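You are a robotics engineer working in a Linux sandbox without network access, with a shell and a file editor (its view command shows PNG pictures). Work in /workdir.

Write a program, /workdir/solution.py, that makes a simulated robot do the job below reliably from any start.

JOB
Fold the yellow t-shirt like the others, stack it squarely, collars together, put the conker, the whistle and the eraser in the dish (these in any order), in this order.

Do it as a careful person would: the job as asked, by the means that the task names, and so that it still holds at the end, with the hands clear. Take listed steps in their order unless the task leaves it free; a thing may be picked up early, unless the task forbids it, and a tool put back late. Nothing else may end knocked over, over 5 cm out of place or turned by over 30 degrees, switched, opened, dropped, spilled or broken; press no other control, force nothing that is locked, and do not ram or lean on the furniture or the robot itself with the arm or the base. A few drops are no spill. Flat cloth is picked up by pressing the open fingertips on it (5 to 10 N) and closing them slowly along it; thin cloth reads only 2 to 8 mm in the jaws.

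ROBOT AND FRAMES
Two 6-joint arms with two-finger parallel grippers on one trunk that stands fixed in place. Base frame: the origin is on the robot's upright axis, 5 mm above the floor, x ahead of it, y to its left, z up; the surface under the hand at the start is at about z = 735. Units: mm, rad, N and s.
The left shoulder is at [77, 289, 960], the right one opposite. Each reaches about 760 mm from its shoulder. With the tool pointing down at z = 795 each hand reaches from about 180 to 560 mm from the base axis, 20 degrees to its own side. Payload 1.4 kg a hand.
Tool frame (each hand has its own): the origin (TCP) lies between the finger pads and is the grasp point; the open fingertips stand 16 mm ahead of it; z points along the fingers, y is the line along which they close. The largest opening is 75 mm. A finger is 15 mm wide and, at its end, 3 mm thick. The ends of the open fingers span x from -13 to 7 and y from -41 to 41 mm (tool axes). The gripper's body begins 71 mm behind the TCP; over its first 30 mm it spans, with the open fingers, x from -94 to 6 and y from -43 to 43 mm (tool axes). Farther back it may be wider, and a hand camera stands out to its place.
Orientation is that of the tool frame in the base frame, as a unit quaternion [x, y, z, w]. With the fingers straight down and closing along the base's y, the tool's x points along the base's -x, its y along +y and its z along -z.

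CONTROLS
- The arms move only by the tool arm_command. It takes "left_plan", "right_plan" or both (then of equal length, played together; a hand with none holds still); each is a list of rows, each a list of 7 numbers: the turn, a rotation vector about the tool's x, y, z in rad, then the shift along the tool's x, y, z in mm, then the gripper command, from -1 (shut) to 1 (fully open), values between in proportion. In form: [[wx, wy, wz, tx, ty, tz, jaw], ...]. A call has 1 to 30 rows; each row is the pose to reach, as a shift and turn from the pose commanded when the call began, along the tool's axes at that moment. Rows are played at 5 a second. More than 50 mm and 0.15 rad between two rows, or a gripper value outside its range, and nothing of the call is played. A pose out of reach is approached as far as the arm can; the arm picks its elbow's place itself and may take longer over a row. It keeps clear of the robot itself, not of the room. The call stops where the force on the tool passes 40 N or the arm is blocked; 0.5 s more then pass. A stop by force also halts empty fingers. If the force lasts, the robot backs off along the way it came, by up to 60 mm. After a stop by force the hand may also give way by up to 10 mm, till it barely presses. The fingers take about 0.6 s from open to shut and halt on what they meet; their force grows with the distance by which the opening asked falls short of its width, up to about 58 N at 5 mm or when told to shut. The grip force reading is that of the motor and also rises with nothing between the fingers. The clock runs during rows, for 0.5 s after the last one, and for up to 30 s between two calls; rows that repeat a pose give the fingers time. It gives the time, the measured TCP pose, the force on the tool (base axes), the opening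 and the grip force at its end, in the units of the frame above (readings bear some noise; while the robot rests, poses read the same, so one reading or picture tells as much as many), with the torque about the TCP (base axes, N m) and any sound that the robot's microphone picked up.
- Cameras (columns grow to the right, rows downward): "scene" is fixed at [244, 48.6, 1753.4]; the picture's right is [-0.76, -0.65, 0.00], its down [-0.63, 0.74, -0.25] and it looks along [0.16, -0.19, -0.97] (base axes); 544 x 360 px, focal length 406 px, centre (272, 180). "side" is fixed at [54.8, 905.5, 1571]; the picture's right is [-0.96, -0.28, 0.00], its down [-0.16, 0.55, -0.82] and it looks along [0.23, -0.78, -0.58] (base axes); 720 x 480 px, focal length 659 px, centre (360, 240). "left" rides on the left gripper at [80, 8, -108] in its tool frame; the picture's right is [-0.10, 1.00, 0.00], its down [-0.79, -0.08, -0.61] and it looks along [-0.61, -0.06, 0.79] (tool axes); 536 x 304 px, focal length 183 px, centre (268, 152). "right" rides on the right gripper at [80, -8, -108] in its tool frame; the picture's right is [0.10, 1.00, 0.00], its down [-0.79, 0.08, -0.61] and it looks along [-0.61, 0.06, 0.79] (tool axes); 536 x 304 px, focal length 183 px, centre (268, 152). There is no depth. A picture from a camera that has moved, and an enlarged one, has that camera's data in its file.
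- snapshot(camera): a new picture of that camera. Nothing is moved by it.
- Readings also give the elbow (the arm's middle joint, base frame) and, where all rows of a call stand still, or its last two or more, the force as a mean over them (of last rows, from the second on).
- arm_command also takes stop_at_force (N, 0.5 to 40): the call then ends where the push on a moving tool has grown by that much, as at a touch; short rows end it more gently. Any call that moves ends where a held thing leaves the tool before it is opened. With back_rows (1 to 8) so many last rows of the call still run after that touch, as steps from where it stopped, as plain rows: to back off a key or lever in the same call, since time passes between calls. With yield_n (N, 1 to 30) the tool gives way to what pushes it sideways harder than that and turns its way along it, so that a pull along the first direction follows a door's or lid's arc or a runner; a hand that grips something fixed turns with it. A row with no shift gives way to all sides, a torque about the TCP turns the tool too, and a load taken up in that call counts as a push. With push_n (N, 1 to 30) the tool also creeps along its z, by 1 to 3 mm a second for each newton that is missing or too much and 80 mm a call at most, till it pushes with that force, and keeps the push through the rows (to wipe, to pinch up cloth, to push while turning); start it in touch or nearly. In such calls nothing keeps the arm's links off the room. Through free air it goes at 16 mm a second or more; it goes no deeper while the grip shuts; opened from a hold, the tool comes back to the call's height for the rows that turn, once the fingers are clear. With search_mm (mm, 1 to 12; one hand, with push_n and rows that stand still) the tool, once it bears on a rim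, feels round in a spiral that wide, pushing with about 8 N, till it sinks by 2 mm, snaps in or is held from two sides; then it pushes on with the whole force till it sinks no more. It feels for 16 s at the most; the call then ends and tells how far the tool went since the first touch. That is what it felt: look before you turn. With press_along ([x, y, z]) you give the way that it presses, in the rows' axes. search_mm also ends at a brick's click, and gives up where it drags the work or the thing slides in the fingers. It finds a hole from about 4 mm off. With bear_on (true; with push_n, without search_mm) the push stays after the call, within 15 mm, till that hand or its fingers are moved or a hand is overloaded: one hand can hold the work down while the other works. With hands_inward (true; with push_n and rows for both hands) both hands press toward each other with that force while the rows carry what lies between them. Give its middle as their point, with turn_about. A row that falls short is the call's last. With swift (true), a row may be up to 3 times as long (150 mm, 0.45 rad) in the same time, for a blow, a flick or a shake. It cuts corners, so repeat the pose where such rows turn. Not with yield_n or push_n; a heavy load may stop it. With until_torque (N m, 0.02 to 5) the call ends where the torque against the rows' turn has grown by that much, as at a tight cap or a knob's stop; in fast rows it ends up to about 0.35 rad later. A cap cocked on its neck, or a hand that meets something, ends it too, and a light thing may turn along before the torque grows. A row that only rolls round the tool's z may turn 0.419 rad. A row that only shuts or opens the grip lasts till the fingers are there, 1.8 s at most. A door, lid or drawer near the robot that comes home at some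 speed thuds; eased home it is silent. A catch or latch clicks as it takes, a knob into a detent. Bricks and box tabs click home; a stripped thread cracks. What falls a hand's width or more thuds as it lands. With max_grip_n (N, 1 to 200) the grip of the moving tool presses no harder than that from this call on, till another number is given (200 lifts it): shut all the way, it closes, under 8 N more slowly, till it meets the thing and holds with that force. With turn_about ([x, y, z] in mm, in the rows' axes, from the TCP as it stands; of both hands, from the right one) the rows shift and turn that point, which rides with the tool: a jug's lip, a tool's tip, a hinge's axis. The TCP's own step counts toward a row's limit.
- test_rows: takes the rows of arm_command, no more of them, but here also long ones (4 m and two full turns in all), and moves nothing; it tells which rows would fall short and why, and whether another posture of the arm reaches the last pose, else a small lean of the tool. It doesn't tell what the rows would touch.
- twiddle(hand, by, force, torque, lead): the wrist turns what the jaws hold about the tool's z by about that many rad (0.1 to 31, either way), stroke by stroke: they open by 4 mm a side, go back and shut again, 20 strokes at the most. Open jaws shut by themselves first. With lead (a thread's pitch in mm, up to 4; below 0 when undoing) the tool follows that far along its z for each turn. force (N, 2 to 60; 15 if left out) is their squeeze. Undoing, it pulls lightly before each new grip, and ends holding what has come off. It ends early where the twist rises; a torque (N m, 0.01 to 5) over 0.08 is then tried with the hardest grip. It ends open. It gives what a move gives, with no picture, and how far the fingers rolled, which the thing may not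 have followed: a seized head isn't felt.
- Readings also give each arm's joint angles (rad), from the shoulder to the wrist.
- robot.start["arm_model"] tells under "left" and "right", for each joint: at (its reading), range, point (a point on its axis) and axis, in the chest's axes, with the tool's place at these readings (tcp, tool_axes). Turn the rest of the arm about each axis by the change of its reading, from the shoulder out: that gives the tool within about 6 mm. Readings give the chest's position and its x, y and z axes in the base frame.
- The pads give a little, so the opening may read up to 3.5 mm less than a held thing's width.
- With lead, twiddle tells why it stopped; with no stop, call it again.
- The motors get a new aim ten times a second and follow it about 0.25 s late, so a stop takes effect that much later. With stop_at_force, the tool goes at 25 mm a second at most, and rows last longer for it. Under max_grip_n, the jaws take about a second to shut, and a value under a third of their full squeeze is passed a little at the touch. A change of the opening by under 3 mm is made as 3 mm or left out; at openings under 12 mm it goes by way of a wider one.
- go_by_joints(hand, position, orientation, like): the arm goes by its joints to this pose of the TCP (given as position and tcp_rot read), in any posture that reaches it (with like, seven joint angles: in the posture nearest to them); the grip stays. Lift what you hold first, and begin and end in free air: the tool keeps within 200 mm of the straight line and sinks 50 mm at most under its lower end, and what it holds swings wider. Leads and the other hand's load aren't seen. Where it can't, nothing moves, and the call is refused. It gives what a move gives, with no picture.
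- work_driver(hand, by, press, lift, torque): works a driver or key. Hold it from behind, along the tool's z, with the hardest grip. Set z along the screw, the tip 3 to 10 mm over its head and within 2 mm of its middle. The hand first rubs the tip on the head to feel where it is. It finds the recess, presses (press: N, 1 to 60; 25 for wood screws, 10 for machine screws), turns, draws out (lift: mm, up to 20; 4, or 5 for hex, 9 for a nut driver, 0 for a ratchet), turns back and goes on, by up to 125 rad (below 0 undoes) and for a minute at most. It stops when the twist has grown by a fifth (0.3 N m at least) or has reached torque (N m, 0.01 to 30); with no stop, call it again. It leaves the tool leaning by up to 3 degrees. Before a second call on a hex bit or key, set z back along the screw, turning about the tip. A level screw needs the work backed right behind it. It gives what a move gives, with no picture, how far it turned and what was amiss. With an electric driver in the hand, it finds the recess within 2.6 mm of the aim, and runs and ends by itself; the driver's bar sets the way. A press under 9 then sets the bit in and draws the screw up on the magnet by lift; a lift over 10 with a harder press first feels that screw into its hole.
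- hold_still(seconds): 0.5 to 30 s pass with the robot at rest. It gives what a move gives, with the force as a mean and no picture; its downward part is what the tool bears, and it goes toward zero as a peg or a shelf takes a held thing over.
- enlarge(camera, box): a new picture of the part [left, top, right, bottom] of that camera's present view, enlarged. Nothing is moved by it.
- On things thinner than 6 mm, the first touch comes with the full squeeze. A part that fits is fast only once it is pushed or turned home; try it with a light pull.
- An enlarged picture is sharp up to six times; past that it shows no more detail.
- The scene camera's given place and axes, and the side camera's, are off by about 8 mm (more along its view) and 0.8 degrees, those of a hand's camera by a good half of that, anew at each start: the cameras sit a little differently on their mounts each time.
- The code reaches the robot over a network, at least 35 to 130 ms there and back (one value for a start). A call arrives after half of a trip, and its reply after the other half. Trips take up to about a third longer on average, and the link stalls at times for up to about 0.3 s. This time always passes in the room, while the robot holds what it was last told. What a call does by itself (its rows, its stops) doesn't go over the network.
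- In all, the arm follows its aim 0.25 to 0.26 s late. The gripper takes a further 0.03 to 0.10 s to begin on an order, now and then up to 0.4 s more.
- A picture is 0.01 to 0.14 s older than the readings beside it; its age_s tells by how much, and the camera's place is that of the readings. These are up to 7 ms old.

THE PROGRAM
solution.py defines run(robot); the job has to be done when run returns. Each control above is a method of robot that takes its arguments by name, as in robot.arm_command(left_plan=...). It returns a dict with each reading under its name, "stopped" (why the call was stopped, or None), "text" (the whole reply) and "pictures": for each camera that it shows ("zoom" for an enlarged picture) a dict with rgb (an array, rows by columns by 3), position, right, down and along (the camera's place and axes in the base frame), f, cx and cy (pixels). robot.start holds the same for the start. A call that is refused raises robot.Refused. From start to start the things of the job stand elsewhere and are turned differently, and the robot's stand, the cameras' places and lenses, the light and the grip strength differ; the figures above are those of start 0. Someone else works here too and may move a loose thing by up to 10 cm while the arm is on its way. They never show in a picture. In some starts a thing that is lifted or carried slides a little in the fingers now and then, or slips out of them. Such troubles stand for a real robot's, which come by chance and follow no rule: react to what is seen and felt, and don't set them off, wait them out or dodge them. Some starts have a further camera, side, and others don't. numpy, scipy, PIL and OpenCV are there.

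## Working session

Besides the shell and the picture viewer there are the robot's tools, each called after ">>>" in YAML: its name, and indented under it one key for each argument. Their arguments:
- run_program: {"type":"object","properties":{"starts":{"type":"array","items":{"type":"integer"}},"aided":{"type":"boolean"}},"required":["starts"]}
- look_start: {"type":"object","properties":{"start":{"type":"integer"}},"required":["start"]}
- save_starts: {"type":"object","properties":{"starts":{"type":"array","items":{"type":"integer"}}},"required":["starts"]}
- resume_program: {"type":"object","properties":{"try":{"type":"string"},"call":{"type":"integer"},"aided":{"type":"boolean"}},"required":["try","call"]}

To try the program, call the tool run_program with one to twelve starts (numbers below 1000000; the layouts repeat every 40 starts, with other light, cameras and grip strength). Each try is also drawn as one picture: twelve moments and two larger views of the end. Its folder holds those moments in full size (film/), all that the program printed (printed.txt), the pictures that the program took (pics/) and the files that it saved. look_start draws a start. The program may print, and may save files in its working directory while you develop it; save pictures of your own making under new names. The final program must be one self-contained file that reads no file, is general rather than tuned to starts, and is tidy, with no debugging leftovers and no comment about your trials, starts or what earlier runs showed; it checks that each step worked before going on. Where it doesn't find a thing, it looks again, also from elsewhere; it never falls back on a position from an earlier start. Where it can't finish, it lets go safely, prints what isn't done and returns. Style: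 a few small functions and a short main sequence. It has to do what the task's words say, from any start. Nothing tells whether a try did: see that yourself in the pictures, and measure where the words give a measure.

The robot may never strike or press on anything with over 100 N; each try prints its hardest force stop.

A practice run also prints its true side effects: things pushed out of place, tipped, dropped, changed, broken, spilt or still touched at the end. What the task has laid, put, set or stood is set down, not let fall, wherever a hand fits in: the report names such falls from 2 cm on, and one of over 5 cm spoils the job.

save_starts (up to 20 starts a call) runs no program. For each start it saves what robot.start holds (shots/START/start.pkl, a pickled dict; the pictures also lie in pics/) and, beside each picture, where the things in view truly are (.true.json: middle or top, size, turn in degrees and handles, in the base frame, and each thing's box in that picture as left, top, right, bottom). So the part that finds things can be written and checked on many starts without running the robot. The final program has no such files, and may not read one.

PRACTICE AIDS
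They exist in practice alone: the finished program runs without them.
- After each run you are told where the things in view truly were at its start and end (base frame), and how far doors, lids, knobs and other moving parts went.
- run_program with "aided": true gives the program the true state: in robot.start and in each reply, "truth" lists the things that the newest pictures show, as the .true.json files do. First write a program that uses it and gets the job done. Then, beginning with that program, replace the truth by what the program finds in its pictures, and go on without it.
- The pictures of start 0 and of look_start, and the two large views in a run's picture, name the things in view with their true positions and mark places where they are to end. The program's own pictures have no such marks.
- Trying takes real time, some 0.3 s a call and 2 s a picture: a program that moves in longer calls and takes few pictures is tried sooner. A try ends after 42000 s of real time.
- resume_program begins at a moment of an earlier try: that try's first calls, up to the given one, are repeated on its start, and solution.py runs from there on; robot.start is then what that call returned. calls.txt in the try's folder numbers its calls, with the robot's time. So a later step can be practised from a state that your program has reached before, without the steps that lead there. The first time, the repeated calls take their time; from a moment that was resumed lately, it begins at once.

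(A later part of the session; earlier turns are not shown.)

```bash
cd /workdir && cat dev/p2.py dev/p3.py
```

```text
# ---------------------------------------------------------------- pictures

class Frame(namedtuple("Frame", "origin heading")):
    """A level frame: along its heading, to the left of it, and up."""

    def at(self, along, left, up=0.0):
        return self.world([along, left, up])

    def world(self, points):
        return self.origin + points @ turn(UP * np.radians(self.heading)).T

    def local(self, points):
        return (points - self.origin) @ turn(UP * np.radians(self.heading))


Blob = namedtuple("Blob", "frame length width points core")

# Tests on log(red / green), log(blue / green) and log(green), each taken against the table top's.
COLOURS = {
    "table": lambda r, b, v: (abs(r) < 0.055) & (abs(b) < 0.06),
    "yellow": lambda r, b, v: (abs(r - 0.21) < 0.13) & (b < -0.33),
    "print": lambda r, b, v: (r > 0.5) & (b < -0.12),
    "green": lambda r, b, v: (r < -0.03) & (r > -0.3) & (b < -0.15),
    "dish": lambda r, b, v: (r < -0.2) & (abs(b + 0.03) < 0.09),
    "warm": lambda r, b, v: (r > 0.27) & (b > -0.3),
}


def grown(mask, by):
    return cv2.dilate(mask.astype(np.uint8), np.ones((2 * by + 1, 2 * by + 1), np.uint8)) > 0


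def shrunk(mask, by):
    return ~grown(~mask, by)


def thinned(points, step):
    return np.unique(np.round(points / step), axis=0) * step


def log_colour(rgb):
    red, green, blue = np.log(cv2.GaussianBlur(np.float32(rgb), (0, 0), 0.8) + 2).transpose(2, 0, 1)
    return np.dstack([red - green, blue - green, green])


def table_colour(rgb):
    """The table top's colour in this camera, told from the greys by its distance to the shirt's yellow."""
    colour = log_colour(rgb).reshape(-1, 3)
    r, b, _ = colour.T
    yellow = (b < -0.29) & (abs(r - 0.1) < 0.12)
    expected = np.median(r[yellow]) - 0.2 if yellow.sum() > 300 else -0.1
    table = (abs(r - expected) < 0.06) & (abs(b - 0.05) < 0.1)
    return np.median(colour[table], axis=0) if table.sum() > 300 else np.array([-0.1, 0.05, 4.9])


class Picture(namedtuple("Picture", "camera joints rgb colour position axes focal centre")):
    """A picture and its camera; the columns of axes are the picture's right, down and depth."""

    def mask(self, name):
        return COLOURS[name](*self.colour.transpose(2, 0, 1))

    def moved(self, error):
        return self._replace(position=self.position + self.axes @ error[:3], axes=self.axes @ turn(error[3:]))

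    def project(self, points):
        seen = (points - self.position) @ self.axes
        return self.centre + self.focal * seen[..., :2] / np.maximum(seen[..., 2:], 1e-3)

    def cast(self, pixels, height):
        """The points at this height that show at the pixels."""
        rays = np.c_[(pixels - self.centre) / self.focal, np.ones(len(pixels))] @ self.axes.T
        return self.position + rays * (height - self.position[2]) / np.minimum(rays[:, 2:], -1e-3)

    def sample(self, image, points):
        """The image's values at a grid of points; zero where they are out of view."""
        pixels = np.float32(np.clip(self.project(points) - 0.5, -9, 9999))
        return cv2.remap(np.float32(image), pixels, None, cv2.INTER_LINEAR)

    def blobs(self, name, height):
        """The patches of a colour, as they would lie at this height, the largest first."""
        patches = cv2.findContours(np.uint8(shrunk(grown(self.mask(name), 1), 1)), cv2.RETR_EXTERNAL, cv2.CHAIN_APPROX_NONE)[0]
        for patch in sorted(patches, key=cv2.contourArea, reverse=True)[:40]:
            inside = cv2.drawContours(np.zeros(self.rgb.shape[:2], np.uint8), [patch], 0, 1, -1)
            points = self.cast(np.argwhere(inside)[:, ::-1] + 0.5, height)
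            depth = cv2.distanceTransform(inside, cv2.DIST_L2, 5)[inside > 0]
            middle, (length, width), angle = cv2.minAreaRect(np.float32(points[:, :2]))
            heading = (angle + 90 * (length < width) + 90) % 180 - 90
            yield Blob(Frame(np.r_[middle, height], heading), max(length, width), min(length, width),
                       points, np.average(points, axis=0, weights=depth**4))

    def border(self, inner, outer):
        """Pixels, to a fraction, where the colour is halfway between two neighbouring regions."""
        image = cv2.GaussianBlur(np.float32(self.rgb), (0, 0), 0.7)
        masks = [shrunk(self.mask(name), 1) for name in (inner, outer)]
        one, other = (cv2.GaussianBlur(image * mask[..., None], (0, 0), 2)
                      / (cv2.GaussianBlur(np.float32(mask), (0, 0), 2)[..., None] + 1e-9) for mask in masks)
        side = ((image - (one + other) / 2) * (one - other)).sum(-1)
        near = (grown(masks[0], 5) & grown(masks[1], 5))[:-1, :-1]
        here, found = side[:-1, :-1], []
        for beside, step in ((side[:-1, 1:], (1, 0)), (side[1:, :-1], (0, 1))):
            crossing = near & (here * beside < 0)
            part = here[crossing] / (here - beside)[crossing]
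            found.append(np.argwhere(crossing)[:, ::-1] + 0.5 + np.outer(part, step))
        return np.vstack(found)


class Eyes:
    """Takes pictures, and corrects their cameras' places by what has been learnt of their errors."""

    def __init__(self, body):
        self.body = body
        self.errors = {camera: np.zeros(6) for camera in ("scene", *HANDS)}
        self.table = {}

    def take(self, camera, box=None):
        robot, arm = self.body.robot, self.body.arms.get(camera)
        data = (robot.enlarge(camera=camera, box=box)["pictures"]["zoom"] if box
                else robot.snapshot(camera=camera)["pictures"][camera])
        if camera not in self.table:
            self.table[camera] = table_colour(data["rgb"])
        axes = Rotation.from_matrix(np.transpose([data["right"], data["down"], data["along"]])).as_matrix()
        return Picture(camera, arm and arm.measured, data["rgb"], log_colour(data["rgb"]) - self.table[camera],
                       np.array(data["position"], float), axes, data["f"], np.array([data["cx"], data["cy"]]))

    def corrected(self, picture):
        if picture.camera in HANDS:
            read_tip, read_axes, _ = forward(picture.camera, picture.joints)
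            tip, axes, _ = forward(picture.camera, picture.joints + self.body.arms[picture.camera].offsets)
            twist = axes @ read_axes.T
            picture = picture._replace(position=tip + twist @ (picture.position - read_tip), axes=twist @ picture.axes)
        return picture.moved(self.errors[picture.camera])

    def look(self, camera, box=None):
        return self.corrected(self.take(camera, box))

    def close_up(self, point, reach):
        """An enlarged picture from the scene camera of what lies within reach of a point."""
        wide = self.look("scene")
        pixels = np.clip(wide.project(point + reach * np.array([level(a) for a in range(0, 360, 20)])), 0, wide.rgb.shape[1::-1])
        return self.look("scene", np.int32([*pixels.min(axis=0), *pixels.max(axis=0)]).tolist())


class Chart:
    """A level grid round a frame's origin, on which pictures are laid out as seen from above."""

    def __init__(self, frame, reach_along, reach_left, step):
        self.frame, self.step, self.corner = frame, step, -np.array([reach_along, reach_left])
        along, left = np.meshgrid(np.arange(-reach_along, reach_along, step), np.arange(-reach_left, reach_left, step))
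        self.points = frame.world(np.dstack([along, left, np.zeros_like(along)]))

    def share(self, picture, name):
        return picture.sample(picture.mask(name), self.points)

    def places(self, cells):
        """The base-frame points of cells given as (column, row)."""
        flat = self.corner + np.reshape(cells, (-1, 2)) * self.step
        return self.frame.world(np.c_[flat, np.zeros(len(flat))])


# ---------------------------------------------------------------- the spread shirt as a gauge

def mirrored(half):
    return np.vstack([half, np.array(half)[::-1] * [1, -1]])


def dotted(outline, height):
    corners = np.c_[outline, np.full(len(outline), height)]
    return np.vstack([np.linspace(a, b, int(np.linalg.norm(b - a)) + 1, endpoint=False)
                      for a, b in zip(corners, np.roll(corners, -1, axis=0))])


# The shirt's pattern from the middle of its hem: toward the collar, and to the left.
SHIRT = mirrored([(0, 166.5), (264, 167), (247.5, 204), (337, 260), (347, 254), (400, 163), (409, 143),
                  (440, 65), (453, 54), (443, 45), (438, 30), (436, 10)])
APPLE = mirrored([(289 + 44.7 * np.sin(a), 18 + 27 * np.cos(a)) for a in np.radians(range(-130, 131, 10))])
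SHIRT_LINES = {("yellow", "table"): dotted(SHIRT, 2.5), ("print", "yellow"): dotted(APPLE, 3.5)}
FINGER_ENDS = np.array([[1.5, -38.8, 0], [1.5, 38.8, 0]])  # of the open hand, from the fingertips' middle
TABLE_HEIGHT = 740.0  # roughly


def spot_shirt(pictures):
    """Roughly where the spread shirt lies, or None."""
    chart = Chart(Frame(np.array([550.0, 200.0, TABLE_HEIGHT]), 0.0), 600, 750, 5.0)
    evidence = np.clip(sum(chart.share(p, "yellow") - chart.share(p, "table") for p in pictures), -1, 1)
    matches = []
    for heading in range(-40, 41, 2):
        hem = Frame(-225 * level(heading), heading)
        inside = cv2.fillPoly(np.zeros((140, 140), np.float32), [np.int32(hem.world(dotted(SHIRT, 0))[:, :2] / 5 + 70.5)], 1)
        _, score, _, cell = cv2.minMaxLoc(cv2.matchTemplate(evidence, 2 * inside - grown(inside, 6), cv2.TM_CCORR))
        matches.append((score / inside.sum(), heading, chart.places(np.add(cell, 70))[0] + hem.origin))
    score, heading, origin = max(matches, key=lambda match: match[0])
    return Frame(origin, heading) if score > 0.35 else None


def linearised(function, values):
    result = function(values)
    return result, np.array([function(values + nudge) - result for nudge in 1e-4 * np.eye(len(values))]) / 1e-4


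def register(picture, shirt):
    """Where the camera must be for the shirt's lines to fall on those seen: (position, axes, covariance)."""
    lines = [(picture.border(*colours), shirt.world(dots)) for colours, dots in SHIRT_LINES.items()]
    error, prior = np.zeros(6), np.diag(np.repeat([30.0, 0.1], 3) ** -2)
    for scale in (20, 20, 12, 8, 5, 3, 2, 1, 1, 1):
        camera, normal, gradient = picture.moved(error), prior.copy(), prior @ error
        for seen, dots in lines:
            pixels = camera.project(dots)
            distance, nearest = cKDTree(pixels).query(seen)
            seen, nearest = seen[distance < 4 * scale + 4], nearest[distance < 4 * scale + 4]
            across = (pixels[nearest] - pixels[nearest - 1])[:, ::-1] * [1, -1]
            across /= np.linalg.norm(across, axis=1, keepdims=True) + 1e-9
            miss, slopes = linearised(lambda e: ((picture.moved(e).project(dots[nearest]) - seen) * across).sum(1), error)
            weighted = slopes * 0.1 / (scale**2 + miss**2)
            normal += weighted @ slopes.T
            gradient += weighted @ miss
        error -= np.linalg.solve(normal, gradient)
    camera = picture.moved(error)
    return shirt.local(camera.position), turn(-UP * np.radians(shirt.heading)) @ camera.axes, np.linalg.inv(normal)


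def finger_ends(picture):
    tip, axes, _ = forward(picture.camera, picture.joints)
    return tip + FINGER_ENDS @ axes.T


def see_finger_ends(pictures):
    """The pixels of the open fingers' ends: the tops of what is dark in all of one hand's pictures."""
    light, found = np.max([picture.rgb[..., 1] for picture in pictures], axis=0), []
    for column, row in np.int32(pictures[0].project(finger_ends(pictures[0]))):
        patch = cv2.resize(light[row - 22:row + 28, column - 22:column + 22], None, fx=4, fy=4)
        dark = np.uint8(patch < 0.6 * np.percentile(patch, 3) + 0.4 * np.median(patch))
        _, labels, sizes, _ = cv2.connectedComponentsWithStats(dark)
        rows, columns = np.nonzero(labels == 1 + np.argmax(sizes[1:, 4]))
        found.append([column - 22 + (columns[rows < rows.min() + 6].mean() + 0.5) / 4, row - 22 + rows.min() / 4])
    return np.array(found)


def adjust(eyes, shirt, views):
    """Fit the shirt's place, the joints' offsets and the cameras' errors to the registered views."""
    arms = eyes.body.arms
    play = np.diag(np.repeat([1.5, 0.004], 3) ** 2)
    whiteners = [np.linalg.inv(np.linalg.cholesky(spread + play * (p.camera in HANDS))) for p, _, _, spread in views]
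    own = [[view[0] for view in views if view[0].camera == hand] for hand in HANDS]
    fingers = [(pictures[-1], see_finger_ends(pictures)) for pictures in own if len(pictures) > 3]
    usual = {hand: forward(hand, inverse(hand, MOUNT[hand] + [320, 0, -100], tool_axes(0)))[2] for hand in HANDS}

    def adopt(values):
        eyes.errors = dict(zip(("scene", *HANDS), values[4:22].reshape(3, 6)))
        arms["left"].offsets, arms["right"].offsets = values[22:].reshape(2, 6)
        return Frame(values[:3], np.degrees(values[3]))

    def misfit(values):
        place = adopt(values)
        parts = [[(place.origin[2] - TABLE_HEIGHT) / 12]]
        parts += [error / np.repeat([8, 0.014], 3) * (1 + (camera in HANDS)) for camera, error in eyes.errors.items()]
        parts += [usual[hand] @ arm.offsets / np.repeat([5, 0.05], 3) for hand, arm in arms.items()]
        parts += [(p.moved(eyes.errors[p.camera]).project(finger_ends(p)) - seen).ravel() for p, seen in fingers]
        for (picture, position, axes, _), whitener in zip(views, whiteners):
            camera = eyes.corrected(picture)
            parts.append(whitener @ np.r_[(place.world(position) - camera.position) @ camera.axes,
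                                          turn_of(camera.axes.T @ turn(UP * values[3]) @ axes)])
        return np.concatenate(parts)

    guess = np.concatenate([shirt.origin, [np.radians(shirt.heading)], *eyes.errors.values(),
                            *(arm.offsets for arm in arms.values())])
    for tolerance in (30, 5, 3, 3):
        miss, slopes = linearised(misfit, guess)
        weighted = slopes / (1 + (miss / tolerance) ** 2)
        guess = guess - np.linalg.solve(weighted @ slopes.T, weighted @ miss)
    return adopt(guess)


def fit_outline(points, dots, frame):
    """Shift and turn the frame till its dotted outline lies on the points."""
    tree, along = cKDTree(dots[:, :2]), dots - np.roll(dots, 1, axis=0)
    normals = np.cross(along, UP) / np.linalg.norm(along, axis=1, keepdims=True)
    for scale in (30, 30, 20, 12, 8, 5, 3, 3):
        local = frame.local(points)
        nearest = tree.query(local[:, :2])[1]
        miss = ((local - dots[nearest]) * normals[nearest]).sum(1)
        slopes = np.c_[normals[nearest, :2], np.cross(local, normals[nearest])[:, 2]].T
        weighted = slopes / (1 + (miss / scale) ** 2) ** 2
        ahead, left, angle = np.linalg.solve(weighted @ slopes.T + np.diag([1, 1, 1e4]), weighted @ miss)
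        frame = Frame(frame.at(ahead, left), frame.heading + np.degrees(angle))
    return frame


# ---------------------------------------------------------------- getting ready

def ready_pose(hand):
    return Pose(np.array([370.0, 330.0 * SIDE[hand], 995.0]), tool_axes(5 * SIDE[hand], 20))


def parked_pose(hand):
    return Pose(np.array([130.0, 620.0 * SIDE[hand], 995.0]), tool_axes(78 * SIDE[hand], 20))


def get_ready(body, hands=HANDS):
    body.swing(**{hand: ready_pose(hand) for hand in hands})


def park(body, hands=HANDS):
    """Take the hands out of the scene camera's view of the work."""
    get_ready(body, hands)
    body.swing(**{hand: parked_pose(hand) for hand in hands})


# Views of the spread shirt: the fingertips in its frame, then the tool's heading and tilt.
GAUGE_VIEWS = {
    "left": [(250, 0, 200, 0, 0), (120, 0, 150, 0, -15), (250, -100, 150, -30, 20),
             (330, -94, 60, 0, 40), (215, 0, 60, -60, 20), (215, 0, 60, 60, 0)],
    "right": [(100, -250, 200, 45, 20), (150, -330, 120, 0, 0), (150, -330, 120, 120, 0),
              (100, -250, 120, 70, 10), (215, -190, 90, 45, 40), (60, -110, 90, 75, 40)],
}


def calibrate(body, eyes):
    """Find the shirt, and learn from it how the arms and the cameras are off."""
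    park(body)
    picture = eyes.take("scene")
    shirt = spot_shirt([picture])
    views = [(picture, *register(picture, shirt))]
    for hand, arm in body.arms.items():
        get_ready(body, [hand])
        for count, (*place, heading, tilt) in enumerate(GAUGE_VIEWS[hand]):
            body.glide(240, **{hand: arm.leaned(shirt.at(*place), tool_axes(heading, tilt), OPEN)})
            picture = eyes.take(hand)
            views.append((picture, *register(picture, shirt)))
            if count % 3 == 2:
                shirt = adjust(eyes, shirt, views)
        get_ready(body, [hand])
    return shirt
```

```bash
cd /workdir && cat dev/p4.py dev/p5.py dev/x0.py dev/e7.py
```

```text
# ---------------------------------------------------------------- pile, dish and small things

Kind = namedtuple("Kind", "length width height colour")
PILE = Kind(222, 180, 62, "green")
DISH = Kind(125, 105, 28, "dish")
DISH_FLOOR = 4.0
THING_COUNT = 3
THING_HEIGHT = 22.0
TRUNK_EDGE = np.linspace([172, -450, 880], [172, 450, 880], 60)


def rectangle(length, width):
    return mirrored([(-length / 2, width / 2), (length / 2, width / 2)])


class Scene:
    """What has been seen on the table: the pile, the dish and the small things."""

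    def __init__(self, body, eyes, height):
        self.body, self.eyes, self.height = body, eyes, height
        self.pile = self.dish = None
        self.pile_height = PILE.height
        self.things = []

    def find(self, picture, kind):
        """The frame, on the table, of the pile or the dish; None if the picture doesn't show it whole."""
        for blob in picture.blobs(kind.colour, self.height + 0.85 * kind.height):
            if abs(blob.length / kind.length - 1) < 0.13 and abs(blob.width / kind.width - 1) < 0.13:
                return Frame(blob.frame.at(0, 0, -0.85 * kind.height), blob.frame.heading)
        return None

    def find_things(self, picture):
        ground = picture.mask("table") | picture.mask("dish")
        ring = 38 * np.array([[level(angle) for angle in range(0, 360, 10)]])
        return [blob._replace(points=thinned(blob.points, 4)) for blob in picture.blobs("warm", self.height + THING_HEIGHT / 2)
                if blob.width > 12 and blob.length > 20 and np.linalg.norm(blob.core - self.dish.origin) < 480
                and (self.in_dish(blob) or blob.length < 105 and picture.sample(ground, blob.core + ring).mean() > 0.25)]

    def in_dish(self, thing):
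        return np.all(np.abs(self.dish.local(thing.core)[:2]) < [DISH.length / 2, DISH.width / 2])

    def loose(self):
        return [thing for thing in self.things if not self.in_dish(thing)]

    def survey(self):
        park(self.body)
        wide = self.eyes.look("scene")
        self.pile = self.find(wide, PILE) or self.pile
        self.dish = self.find(wide, DISH) or self.dish
        if not self.pile or not self.dish:
            raise Trouble("the pile or the dish is not to be seen")
        close = self.eyes.close_up(self.dish.origin + [60, 130, 0], 330)
        self.pile = self.find(close, PILE) or self.pile
        self.dish = self.find(close, DISH) or self.dish
        self.things = self.find_things(close)

    def obstacles(self):
        """Points on top of what a hand must not touch."""
        pile = self.pile.world(dotted(rectangle(PILE.length + 20, PILE.width + 20), self.pile_height)[::10])
        dish = self.dish.world(dotted(rectangle(DISH.length - 6, DISH.width - 6), DISH.height)[::5])
        return np.vstack([TRUNK_EDGE, pile, dish, *(thing.points + THING_HEIGHT / 2 * UP for thing in self.things)])


def clearance(pose, obstacles, held=()):
    """How far the hand, and the points it holds, keep from the obstacles and all that is under them."""
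    half = pose.jaw / 2
    balls = [(x, side * y, z, radius) for side in (-1, 1) for x, y, z, radius in (
        (-2, half, -4, 6), (-8, half + 4, -25, 10), (-22, half + 12, -55, 20), (-84, 45, -102, 18), (-12, 45, -102, 18))]
    balls = np.array([*balls, (*BOOM, 30), *((*point, 1) for point in held)])
    apart = (pose.tip + balls[:, :3] @ pose.axes.T)[:, None] - obstacles
    apart[..., 2] = np.maximum(apart[..., 2], 0)
    return (np.sqrt((apart**2).sum(axis=2).min(axis=1)) - balls[:, 3]).min()


def plan_grasp(scene, thing, hands):
    """The arm, pose and tilt for taking a thing at its thickest place."""
    obstacles, options = scene.obstacles(), []
    for hand, heading in product(hands, thing.frame.heading + np.arange(0, 360, 15)):
        arm, frame = scene.body.arms[hand], Frame(thing.core, heading)
        along, across, _ = frame.local(thing.points).T
        band = across[abs(along) < 9]
        for tilt, spare in product((0, 10, -10, 20, -20, 30), (36, 20)):
            pose = Pose(frame.at(-2, (band.max() + band.min()) / 2, 5 - THING_HEIGHT / 2), tool_axes(heading, tilt),
                        min(np.ptp(band) + spare, OPEN))
            if arm.reaches(pose.tip, pose.axes, 0.12):
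                options.append((min(clearance(pose, obstacles), 10) + spare / 5 - np.ptp(band) / 3 - np.ptp(across) / 6
                                - abs(tilt) / 10 - abs(arm.solve(pose.tip, pose.axes)[5]), arm, pose, tilt))
    if not options:
        raise Trouble("a small thing is out of reach")
    return max(options, key=lambda option: option[0])[1:]


def take(scene, thing, hands):
    """Pick a thing up after a look from just above it: (arm, tilt, the thing's points in the tool's axes)."""
    body = scene.body
    scene.things = [other for other in scene.things if other is not thing]
    arm, pose, tilt = plan_grasp(scene, thing, hands)
    get_ready(body, [arm.hand])
    for _ in range(4):
        body.swing(**{arm.hand: arm.above(pose, 140)})
        body.glide(**{arm.hand: arm.above(pose, 55)})
        seen = [(np.linalg.norm(other.core - thing.core), other) for other in scene.find_things(scene.eyes.look(arm.hand))]
        distance, thing = min(seen, key=lambda pair: pair[0], default=(np.inf, None))
        if distance > 25:
            raise Trouble("a small thing is no longer where it was")
        hovering, (_, pose, tilt) = pose, plan_grasp(scene, thing, [arm.hand])
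        if np.linalg.norm(turn_of(pose.axes @ hovering.axes.T)) < 0.8:
            break
        body.glide(**{arm.hand: arm.above(hovering, 140)})
    else:
        body.swing(**{arm.hand: arm.above(pose, 140)})
    body.glide(80, **{arm.hand: [arm.above(pose, 40), pose, pose, pose._replace(jaw=0), pose._replace(jaw=0)]})
    if arm.gap < 8:
        raise Trouble("the fingers missed a small thing")
    return arm, tilt, (thinned(thing.points, 6) - pose.tip) @ pose.axes


def carry(scene, arm, end, held):
    """Carry what is held to a pose, no higher than needed to clear all that is on the way."""
    start, obstacles = arm.goal, scene.obstacles()
    way = [Pose(tip, forward(arm.hand, joints + arm.offsets)[1], 0) for tip, joints in
           zip(np.linspace(start.tip, end.tip, 16), np.linspace(arm.joints, arm.solve(end.tip, end.axes), 16))]
    for height in (45, 65, 90, 115, 140):
        raised = [arm.above(pose, height) for pose in way]
        if min(clearance(pose._replace(jaw=arm.gap), obstacles, held) for pose in raised) > 14:
            break
    scene.body.glide(100, **{arm.hand: [*raised, arm.above(end, 12), arm.above(end, 4), end]})


def move_thing(scene, thing, hands, spots):
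    """Take a thing and set it down on one of the spots, given as (point, merit), where there is room."""
    arm, tilt, held = take(scene, thing, hands)
    obstacles, options = scene.obstacles(), []
    for (point, merit), angle, more in product(spots, range(0, 360, 30), (0, 12, -12, 24)):
        pose = Pose(point + 5 * UP, tool_axes(scene.dish.heading + angle, tilt + more), arm.gap + 12)
        if tilt + more < 38 and arm.reaches(pose.tip, pose.axes, 0.12):
            options.append((min(clearance(pose, obstacles, held), 6) + merit - abs(more) / 10 + (angle % 90 == 0), pose))
    if not options:
        raise Trouble("no place for a small thing is in reach")
    pose = max(options, key=lambda option: option[0])[1]
    carry(scene, arm, pose._replace(jaw=0), held)
    scene.body.glide(60, **{arm.hand: [pose._replace(jaw=0, press=1.5), pose, pose, pose, arm.above(pose, 50)]})
    scene.body.glide(**{arm.hand: arm.above(pose, 140)})


def let_go(body):
    """Open the hands where they are, and lift them clear."""
    for hand, arm in body.arms.items():
        with suppress(Trouble):
            body.glide(**{hand: [arm.goal._replace(jaw=min(arm.gap + 15, OPEN), press=0.0)] * 2})
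            body.glide(**{hand: arm.above(arm.goal, np.clip(900 - arm.tip[2], 1, 130))})


def fill_dish(scene):
    """Put the small things in the dish one by one."""
    placed = 0
    for _ in range(12):
        scene.survey()
        if not scene.loose():
            break
        spots = [(scene.dish.at(along, left, DISH_FLOOR), np.hypot(along, left) / 12)
                 for along, left in product(range(-32, 33, 8), range(-24, 25, 8))]
        try:
            move_thing(scene, min(scene.loose(), key=lambda thing: scene.body.right.stretch(thing.core)), ["right"], spots)
            placed += 1
        except Trouble as trouble:
            print("Trying again, as", trouble)
            let_go(scene.body)
    if scene.loose() or placed < THING_COUNT:
        raise Trouble("not all of the small things were found and put in the dish")


# ---------------------------------------------------------------- cloth

class K:
    most = 2.6; least2 = 3; F = 7; gH = 36; aH = 28; bH = -86; rh = 80; TR = 38
    gS = 50; aS = 395; bS = -100; lh = -10; TL = 34; FS = 7
    zt = 345; zr = 208; sp = 110; drag = 0; zend = 10; tight = 4
    g2 = 60; F2 = 8; inset = 18; rh2 = 60; lh2 = -70; tl2 = 15; fold = 236; hang = 222; slack = 0; lean = 75; back = 12


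HALF_WIDTH = 92.0


def shot(tag):
    pass


def tilted(arm, tip, heading, least, jaw=None, most=46):
    """The pose with the fingertips level, tilted by the least angle from this one on that is in reach."""
    for tilt in np.arange(least, most + 1):
        if arm.reaches(tip, tool_axes(heading, tilt), 0.08):
            return Pose(tip, tool_axes(heading, tilt), jaw)
    return None


def tilt_of(axes):
    return np.degrees(np.arccos(-axes[2, 2]))


def cloth_grip(scene, arm, tip, heading, tilt, jaw):
    """The pose for pinching cloth that is nearest to this heading and tilt, in reach and clear of all else."""
    obstacles, options = scene.obstacles(), []
    for askew, own_tilt in product(range(-50, 51, 5), range(0, 45, 2)):
        pose = Pose(tip, tool_axes(heading + askew, own_tilt), jaw)
        if arm.reaches(tip, pose.axes, 0.08):
            options.append((2 * min(clearance(pose, obstacles), 8) - abs(askew) / 3 - abs(own_tilt - tilt) / 2
                            - max(own_tilt - 38, 0), pose))
    if not options:
        raise Trouble(f"the {arm.hand} hand cannot reach the cloth at {np.round(tip)}")
    return max(options, key=lambda option: option[0])[1]


def pinch(body, arm, pose, force, least, most=12.0):
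    """Press the open fingertips on the cloth and close them, till the jaws read between least and most."""
    for attempt in range(4):
        body.glide(200, **{arm.hand: arm.above(pose, 12 if attempt else 40)})
        closing = [pose._replace(jaw=jaw, press=force) for jaw in (*np.linspace(pose.jaw, 0, 7), 0)]
        body.glide(80, **{arm.hand: [arm.above(pose, 3), *closing]})
        print("PINCH", arm.hand, attempt, arm.gap, round(heading_of(-pose.axes[:, 0])), round(tilt_of(pose.axes)), arm.tip - pose.tip, arm.force)
        shot(f"pinch{arm.hand}")
        if least < arm.gap < most or attempt == 3 and arm.gap > 0.8:
            body.glide(**{arm.hand: arm.above(arm.goal, 3)})
            return
        body.glide(**{arm.hand: [pose._replace(jaw=jaw, press=force / 2) for jaw in np.linspace(0, pose.jaw, 4)]})
        if arm.gap <= least:
            pose, force = pose._replace(jaw=min(pose.jaw + 10, OPEN)), force + 1
        else:
            pose, force = pose._replace(jaw=pose.jaw - 4), force - 1
    raise Trouble(f"the {arm.hand} hand got no hold of the cloth")


def slide(body, start, shift):
    """Press the left hand's open fingertips on the cloth and slide it over the table."""
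    arm = body.left
    axes = tool_axes(arm.bearing(start))
    first, last = arm.leaned(start, axes, OPEN), arm.leaned(start + shift, axes, OPEN)
    get_ready(body, ["left"])
    body.glide(200, left=arm.above(first, 40))
    body.glide(80, left=[arm.above(first, 3), first._replace(press=5), last._replace(press=5), last, arm.above(last, 60)])


def refind_shirt(picture, shirt, near, reach):
    """The shirt's frame as its lines within reach of a point give it."""
    border = picture.cast(picture.border("yellow", "table"), shirt.origin[2] + 2.5)
    return fit_outline(thinned(border[np.linalg.norm(border - near, axis=1) < reach], 1), SHIRT_LINES["yellow", "table"], shirt)


class Floor(Chart):
    """How far each place on the table is from its edge, and from all on it but the shirt and the small things."""

    def __init__(self, scene, shirt):
        super().__init__(Frame(np.array([500.0, 50.0, scene.height]), 0.0), 400, 550, 2.0)
        picture = scene.eyes.look("scene")
        free = np.uint8(self.share(picture, "table") > 0.5)
        cv2.fillPoly(free, [self.cells(shirt.world(dotted(SHIRT, 0)))], 1)
        for thing in scene.things:
            cv2.circle(free, self.cells(thing.frame.origin).tolist(), 15, 1, -1)
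        self.room = self.step * cv2.distanceTransform(np.uint8(shrunk(grown(free, 4), 4)), cv2.DIST_L2, 5)

    def cells(self, points):
        return np.int32(np.clip((self.frame.local(points)[..., :2] - self.corner) / self.step, 0, np.array(self.points.shape[1::-1]) - 1))

    def room_at(self, points):
        column, row = self.cells(points).T
        return self.room[row, column]


def in_the_way(strip, point):
    along, left, _ = strip.local(point)
    return along > -50 and left > -HALF_WIDTH - 55


def plan_strip(scene, floor):
    """Where to lay the shirt with its sides folded in: on free table, and in easy reach of both hands."""
    body, options = scene.body, []
    footprint = np.array(list(product(range(30, 481, 15), range(-120, 101, 20), [0])))
    for x, y, heading in product(range(240, 401, 10), range(60, 361, 10), range(-8, 17, 4)):
        strip = Frame(np.array([x, y, scene.height]), heading)
        hem, middle, shoulder = (strip.at(along, -HALF_WIDTH) for along in (K.aH, 215, K.aS))
        shortfalls = [body.left.stretch(shoulder) - 640, 1.5 * (body.right.stretch(middle) - 585), 3 * (280 - hem[0]),
                      PILE.width / 2 + 130 - scene.pile.local(middle)[1], hem[1] - 120]
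        cost = (np.sum(np.maximum(shortfalls, 0) ** 2) / 40 + 4 * np.sum(floor.room_at(strip.world(footprint)) == 0)
                + 25 * sum(in_the_way(strip, thing.core) for thing in scene.things) + abs(heading) / 2)
        options.append((cost, strip))
    return min(options, key=lambda option: option[0])[1]


def clear_the_way(scene, floor, strip):
    """Set aside the small things that lie where the shirt is to be folded."""
    grid = np.array(list(product(range(290, 500, 20), range(-400, 160, 20), [scene.height])))
    spots = [(point, min(room, 45) / 3 - np.linalg.norm(point - scene.dish.origin) / 100)
             for point, room in zip(grid, floor.room_at(grid)) if room > 30 and not in_the_way(strip, point + [0, 15, 0])]
    for _ in range(6):
        blocking = [thing for thing in scene.loose() if in_the_way(strip, thing.core)]
        if not blocking or not spots:
            return
        others = [thing.core for thing in scene.things if thing is not blocking[0]]
        try:
            move_thing(scene, blocking[0], HANDS, [(point, merit + min([70, *(np.linalg.norm(point - other) for other in others)]) / 4)
                                                   for point, merit in spots])
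        except Trouble as trouble:
            print("Trying again, as", trouble)
            let_go(scene.body)
        scene.survey()


def take_fold_line(scene, shirt):
    """Pinch the line of the right side's fold: the right hand at the hem, the left at the shoulder."""
    body, eyes, left, right = scene.body, scene.eyes, scene.body.left, scene.body.right
    for _ in range(3):
        too_far = right.stretch(shirt.at(K.aH, K.bH)) - 630
        if too_far < 0:
            break
        shift = (too_far + 35) * level(-90)
        slide(body, shirt.at(150, -70, 2), shift)
        park(body)
        shirt = refind_shirt(eyes.look("scene"), shirt._replace(origin=shirt.origin + 0.8 * shift), shirt.at(200, -100), 400)
        shot("slid")
    get_ready(body, ["right"])
    hem = shirt.at(K.aH + max(268 - shirt.at(K.aH, K.bH)[0], 0), K.bH, 2)
    pose = cloth_grip(scene, right, hem, shirt.heading + K.rh, K.TR, K.gH)
    body.swing(right=right.above(pose, 150))
    pinch(body, right, pose, K.F, 0.8, K.most)
    too_far = left.stretch(shirt.at(K.aS, K.bS)) - 630
    if too_far > 0:
        shift = 1.2 * too_far * level(shirt.heading + 200)
        body.glide(80, right=[right.above(right.goal, 15), right.leaned(hem + shift + 15 * UP, pose.axes)])
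        shirt = shirt._replace(origin=shirt.origin + shift)
    get_ready(body, ["left"])
    body.glide(200, left=left.leaned(shirt.at(K.aS - 50, K.bS + 30, 130), tool_axes(shirt.heading + K.lh, 45), OPEN))
    was = shirt.at(K.aS, K.bS)
    shirt = refind_shirt(eyes.look("left"), shirt, was, 170)
    print("SHOULDER", shirt.at(K.aS, K.bS) - was, "pulled", too_far)
    pinch(body, left, cloth_grip(scene, left, shirt.at(K.aS, K.bS, 2), shirt.heading + K.lh, K.TL, K.gS), K.FS, 0.8)


def fold_sides(scene, strip):
    """Hang the shirt from the fold line, lay its far side down face first, and come back over it."""
    body, left, right = scene.body, scene.body.left, scene.body.right
    line = left.goal.tip - right.goal.tip
    span, swivel = np.linalg.norm(line) + K.tight, strip.heading - heading_of(line)
    headings = {hand: heading_of(-arm.goal.axes[:, 0]) + swivel for hand, arm in body.arms.items()}

    def path(*places):
        poses = {hand: [] for hand in HANDS}
        for across, height in places:
            rise = min(height / 320, 1) ** 0.8
            poses["left"].append(left.leaned(strip.at(K.aS, across, height), tool_axes(headings["left"] - 10 * min(height / 150, 1), 42 + 30 * rise)))
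            poses["right"].append(right.leaned(strip.at(K.aS - span, across, height), tool_axes(headings["right"] + (85 - headings["right"]) * min(height / 150, 1), 38 + 50 * rise)))
        return poses

    body.glide(140, left=left.leaned(left.goal.tip + 110 * UP, left.goal.axes, by=18), right=right.leaned(right.goal.tip + 110 * UP, right.goal.axes, by=22))
    turning = K.zr - HALF_WIDTH - K.drag
    body.glide(160, **path((turning + K.zr - K.zt - 10, K.zt)))
    shot("1top")
    body.glide(K.sp, **path((turning, K.zr), (70 - HALF_WIDTH, 70), (K.zend - HALF_WIDTH, K.zend + np.clip(left.stretch(strip.at(K.aS, -HALF_WIDTH)) - 640, 0, 60) / 3)))
    print("HOLD", left.gap, right.gap)
    release(body, 22)


def release(body, jaw):
    """Open both hands a little and draw them back along the fingers, then up."""
    paths = {}
    for hand, arm in body.arms.items():
        pose = arm.goal._replace(jaw=jaw)
        back = arm.leaned(pose.tip - 35 * pose.axes[:, 2], pose.axes)
        paths[hand] = [pose, pose, back, arm.leaned(back.tip + 90 * UP - 20 * level(arm.bearing(back.tip)), back.axes)]
    body.glide(100, **paths)
    get_ready(body, ["right"])


def see_strip(scene, strip):
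    """The frame on the strip's middle line at its cross fold, and the strip's width there."""
    park(scene.body)
    blob = next(scene.eyes.close_up(strip.at(225, 0), 320).blobs("yellow", scene.height + 8))
    frame = blob.frame
    for _ in range(2):
        along, left, _ = frame.local(blob.points).T
        stations = along.max() - np.arange(70, 400, 10)
        edges = np.array([np.percentile(left[abs(along - station) < 5], [0.5, 99.5]) for station in stations])
        slope, offset = np.polyfit(stations, edges.mean(axis=1), 1)
        frame = Frame(frame.at(0, offset), frame.heading + np.degrees(slope))
    along, left, _ = frame.local(blob.points).T
    fold = np.mean([along[left * side > 0].max() for side in (1, -1)]) - K.fold
    right_edge, left_edge = np.percentile(left[abs(along - fold) < 20], [0.5, 99.5])
    print("STRIP", strip.local(frame.at(fold, 0)), round(frame.heading - strip.heading, 1), "len", round(np.ptp(along)), "widths", np.ptp(edges, axis=1)[::4].round())
    return Frame(frame.at(fold, (left_edge + right_edge) / 2, -8), frame.heading), left_edge - right_edge


def stack(scene, middle, width):
    """Lift the strip by its middle, so that it hangs double, and lay it on the pile from the far edge on."""
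    body, left, right, pile = scene.body, scene.body.left, scene.body.right, scene.pile
    half = width / 2 - K.inset
    get_ready(body)
    grips = {"left": cloth_grip(scene, left, middle.at(0, half, 5), middle.heading + K.lh2, K.tl2, K.g2),
             "right": cloth_grip(scene, right, middle.at(0, -half, 5), middle.heading + K.rh2, 34, K.g2)}
    body.swing(**{hand: arm.above(grips[hand], 130) for hand, arm in body.arms.items()})
    for hand in ("right", "left"):
        pinch(body, body.arms[hand], grips[hand], K.F2, K.least2)

    def pair(frame, along, height, lean):
        swivel = turn(UP * np.radians(frame.heading - middle.heading))
        return {hand: arm.leaned(frame.at(along, SIDE[hand] * (half - K.slack), height), swivel @ grips[hand].axes,
                                 by=max(lean - tilt_of(grips[hand].axes), 0)) for hand, arm in body.arms.items()}

    def follow(speed, *pairs):
        body.glide(speed, **{hand: [poses[hand] for poses in pairs] for hand in HANDS})

    near, top = K.back - PILE.length / 2, PILE.height
    follow(140, pair(middle, 0, 120, 40), pair(middle, 0, top + K.hang + 35, 70))
    shot("6hang")
    follow(130, pair(pile, near + 205, top + K.hang + 30, K.lean))
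    shot("7over")
    follow(100, pair(pile, near + 205, top + K.hang, K.lean), pair(pile, near + 100, top + 115, K.lean), pair(pile, near, top + 18, K.lean - 20))
    print("HOLD", left.gap, right.gap)
    shot("8laid")
    release(body, 25)
    scene.pile_height += 35

import sys,pickle,traceback
np.set_printoptions(precision=1,suppress=True,linewidth=200)
class X: pass
def truth_all(robot):
    T={}
    for c in('scene','side'):
        if c in X.cams:
            for t in robot.snapshot(camera=c).get('truth',[]): T[t['name']]=t
    return T
def true_shirt(T):
    t=T['yellow t-shirt']; c=np.array(t['own_corners']); o=(c[0]+c[1])/2; o[2]=T['conker']['foot_top_z'][0]
    return Frame(o,heading_of(np.array(t['neck'])-o))
def zoom(cam,P,rad,tag=None):
    if cam not in X.cams: return
    c=X.cams[cam]; d=np.asarray(P)-c['position']; z=d@c['along']; u,v=c['cx']+c['f']*(d@c['right'])/z,c['cy']+c['f']*(d@c['down'])/z
    r=rad*c['f']/z; H,W=c['rgb'].shape[:2]; r=min(r,H/2-1,W/3-1); u=np.clip(u,1.5*r,W-1.5*r); v=np.clip(v,r,H-r)
    try: rep=X.robot.enlarge(camera=cam,box=[int(u-1.5*r),int(v-r),int(u+1.5*r),int(v+r)])
    except X.robot.Refused as e: print('zoom refused',e); return
    if tag: cv2.imwrite(f'x_{tag}_{cam}.png',rep['pictures']['zoom']['rgb'][...,::-1])
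    return rep
def snap(cam,tag):
    if cam=='side' and cam not in X.cams: return
    rep=X.robot.snapshot(camera=cam); cv2.imwrite(f'x_{tag}_{cam}.png',rep['pictures'][cam]['rgb'][...,::-1]); return rep
def report(tag,rep,F):
    for t in (rep or {}).get('truth',[]):
        if t['name']=='yellow t-shirt':
            print('SHIRT',tag,'corners',F.local(np.array(t['own_corners'])).round().astype(int).tolist(),'neck',F.local(np.array(t['neck'])).round(),'top',round(t['top_z']-F.origin[2]),'open',t.get('lies_open')); return t
def run(robot):
    fake=type(robot).__name__=='Fake'
    if not fake: sys.stdout=open('out.txt','w',buffering=1)
    X.robot=robot; X.cams=robot.start['pictures']; X.id=start_id(robot); X.fake=fake
    body=Body(robot); eyes=Eyes(body); X.body=body; X.eyes=eyes
    try:
        if fake: get_ready(body); X.T=truth_all(robot); shirt=true_shirt(X.T)
        else: shirt=calibrate(body,eyes); X.T=truth_all(robot)
        try: X.true=true_shirt(X.T)
        except KeyError: X.true=shirt
        print('CAL',shirt.origin-X.true.origin,round(shirt.heading-X.true.heading,1),np.degrees(body.left.offsets),np.degrees(body.right.offsets))
        experiment(body,eyes,shirt)
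    except Exception: traceback.print_exc(file=sys.stdout)
    sys.stdout=sys.__stdout__

VARIANTS={}
def shot(tag):
    if X.fake: return
    if tag.startswith('pinch'): X.n+=1; snap(tag[5:],'p%d'%X.n)
    elif tag=='slid': snap('scene','0slid')
    elif tag=='1top': snap('right',tag)
    else: zoom('side' if 'side' in X.cams else 'scene',(X.body.left.tip+X.body.right.tip)/2*[1,1,0]+[0,0,860],260,tag)
def experiment(body,eyes,shirt):
    X.n=0
    for k,v in VARIANTS.get(X.id,{}).items(): setattr(K,k,v)
    print(VARIANTS.get(X.id))
    if X.fake:
        global slide,refind_shirt
        refind_shirt=lambda p,s,n,r:s
    scene=Scene(body,eyes,shirt.origin[2]); scene.survey(); floor=Floor(scene,shirt); strip=plan_strip(scene,floor)
    print('PLAN',strip.origin[:2],strip.heading,'rL',round(body.left.stretch(strip.at(K.aS,-92))),'rM',round(body.right.stretch(strip.at(215,-92))),'blocking',sum(in_the_way(strip,t.core) for t in scene.things),'of',len(scene.things))
    im=np.uint8(np.clip(floor.room*3+60*(floor.room>0),0,255)); cv2.polylines(im,[floor.cells(strip.world(dotted(mirrored([(0,92),(453,92)]),0)))],True,128,2); cv2.imwrite('x_floor.png',im)
    clear_the_way(scene,floor,strip)
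    take_fold_line(scene,shirt); fold_sides(scene,strip)
    if X.fake: X.robot.strip=strip
    middle,width=see_strip(scene,strip)
    if not X.fake: report('strip',zoom('scene',strip.at(225,0),260,'5strip'),strip)
    stack(scene,middle,width); park(body)
    if not X.fake:
        zoom('side',scene.pile.at(0,0,60),160,'9end'); t=report('end',zoom('scene',scene.pile.at(0,0,60),170,'9end'),scene.pile)
        b=next(eyes.close_up(scene.pile.at(0,0,70),220).blobs('yellow',scene.height+75)); L=scene.pile.local(b.points)
        print('FINAL',L.min(0)[:2],L.max(0)[:2],round(b.frame.heading-scene.pile.heading))
    fill_dish(scene)
```

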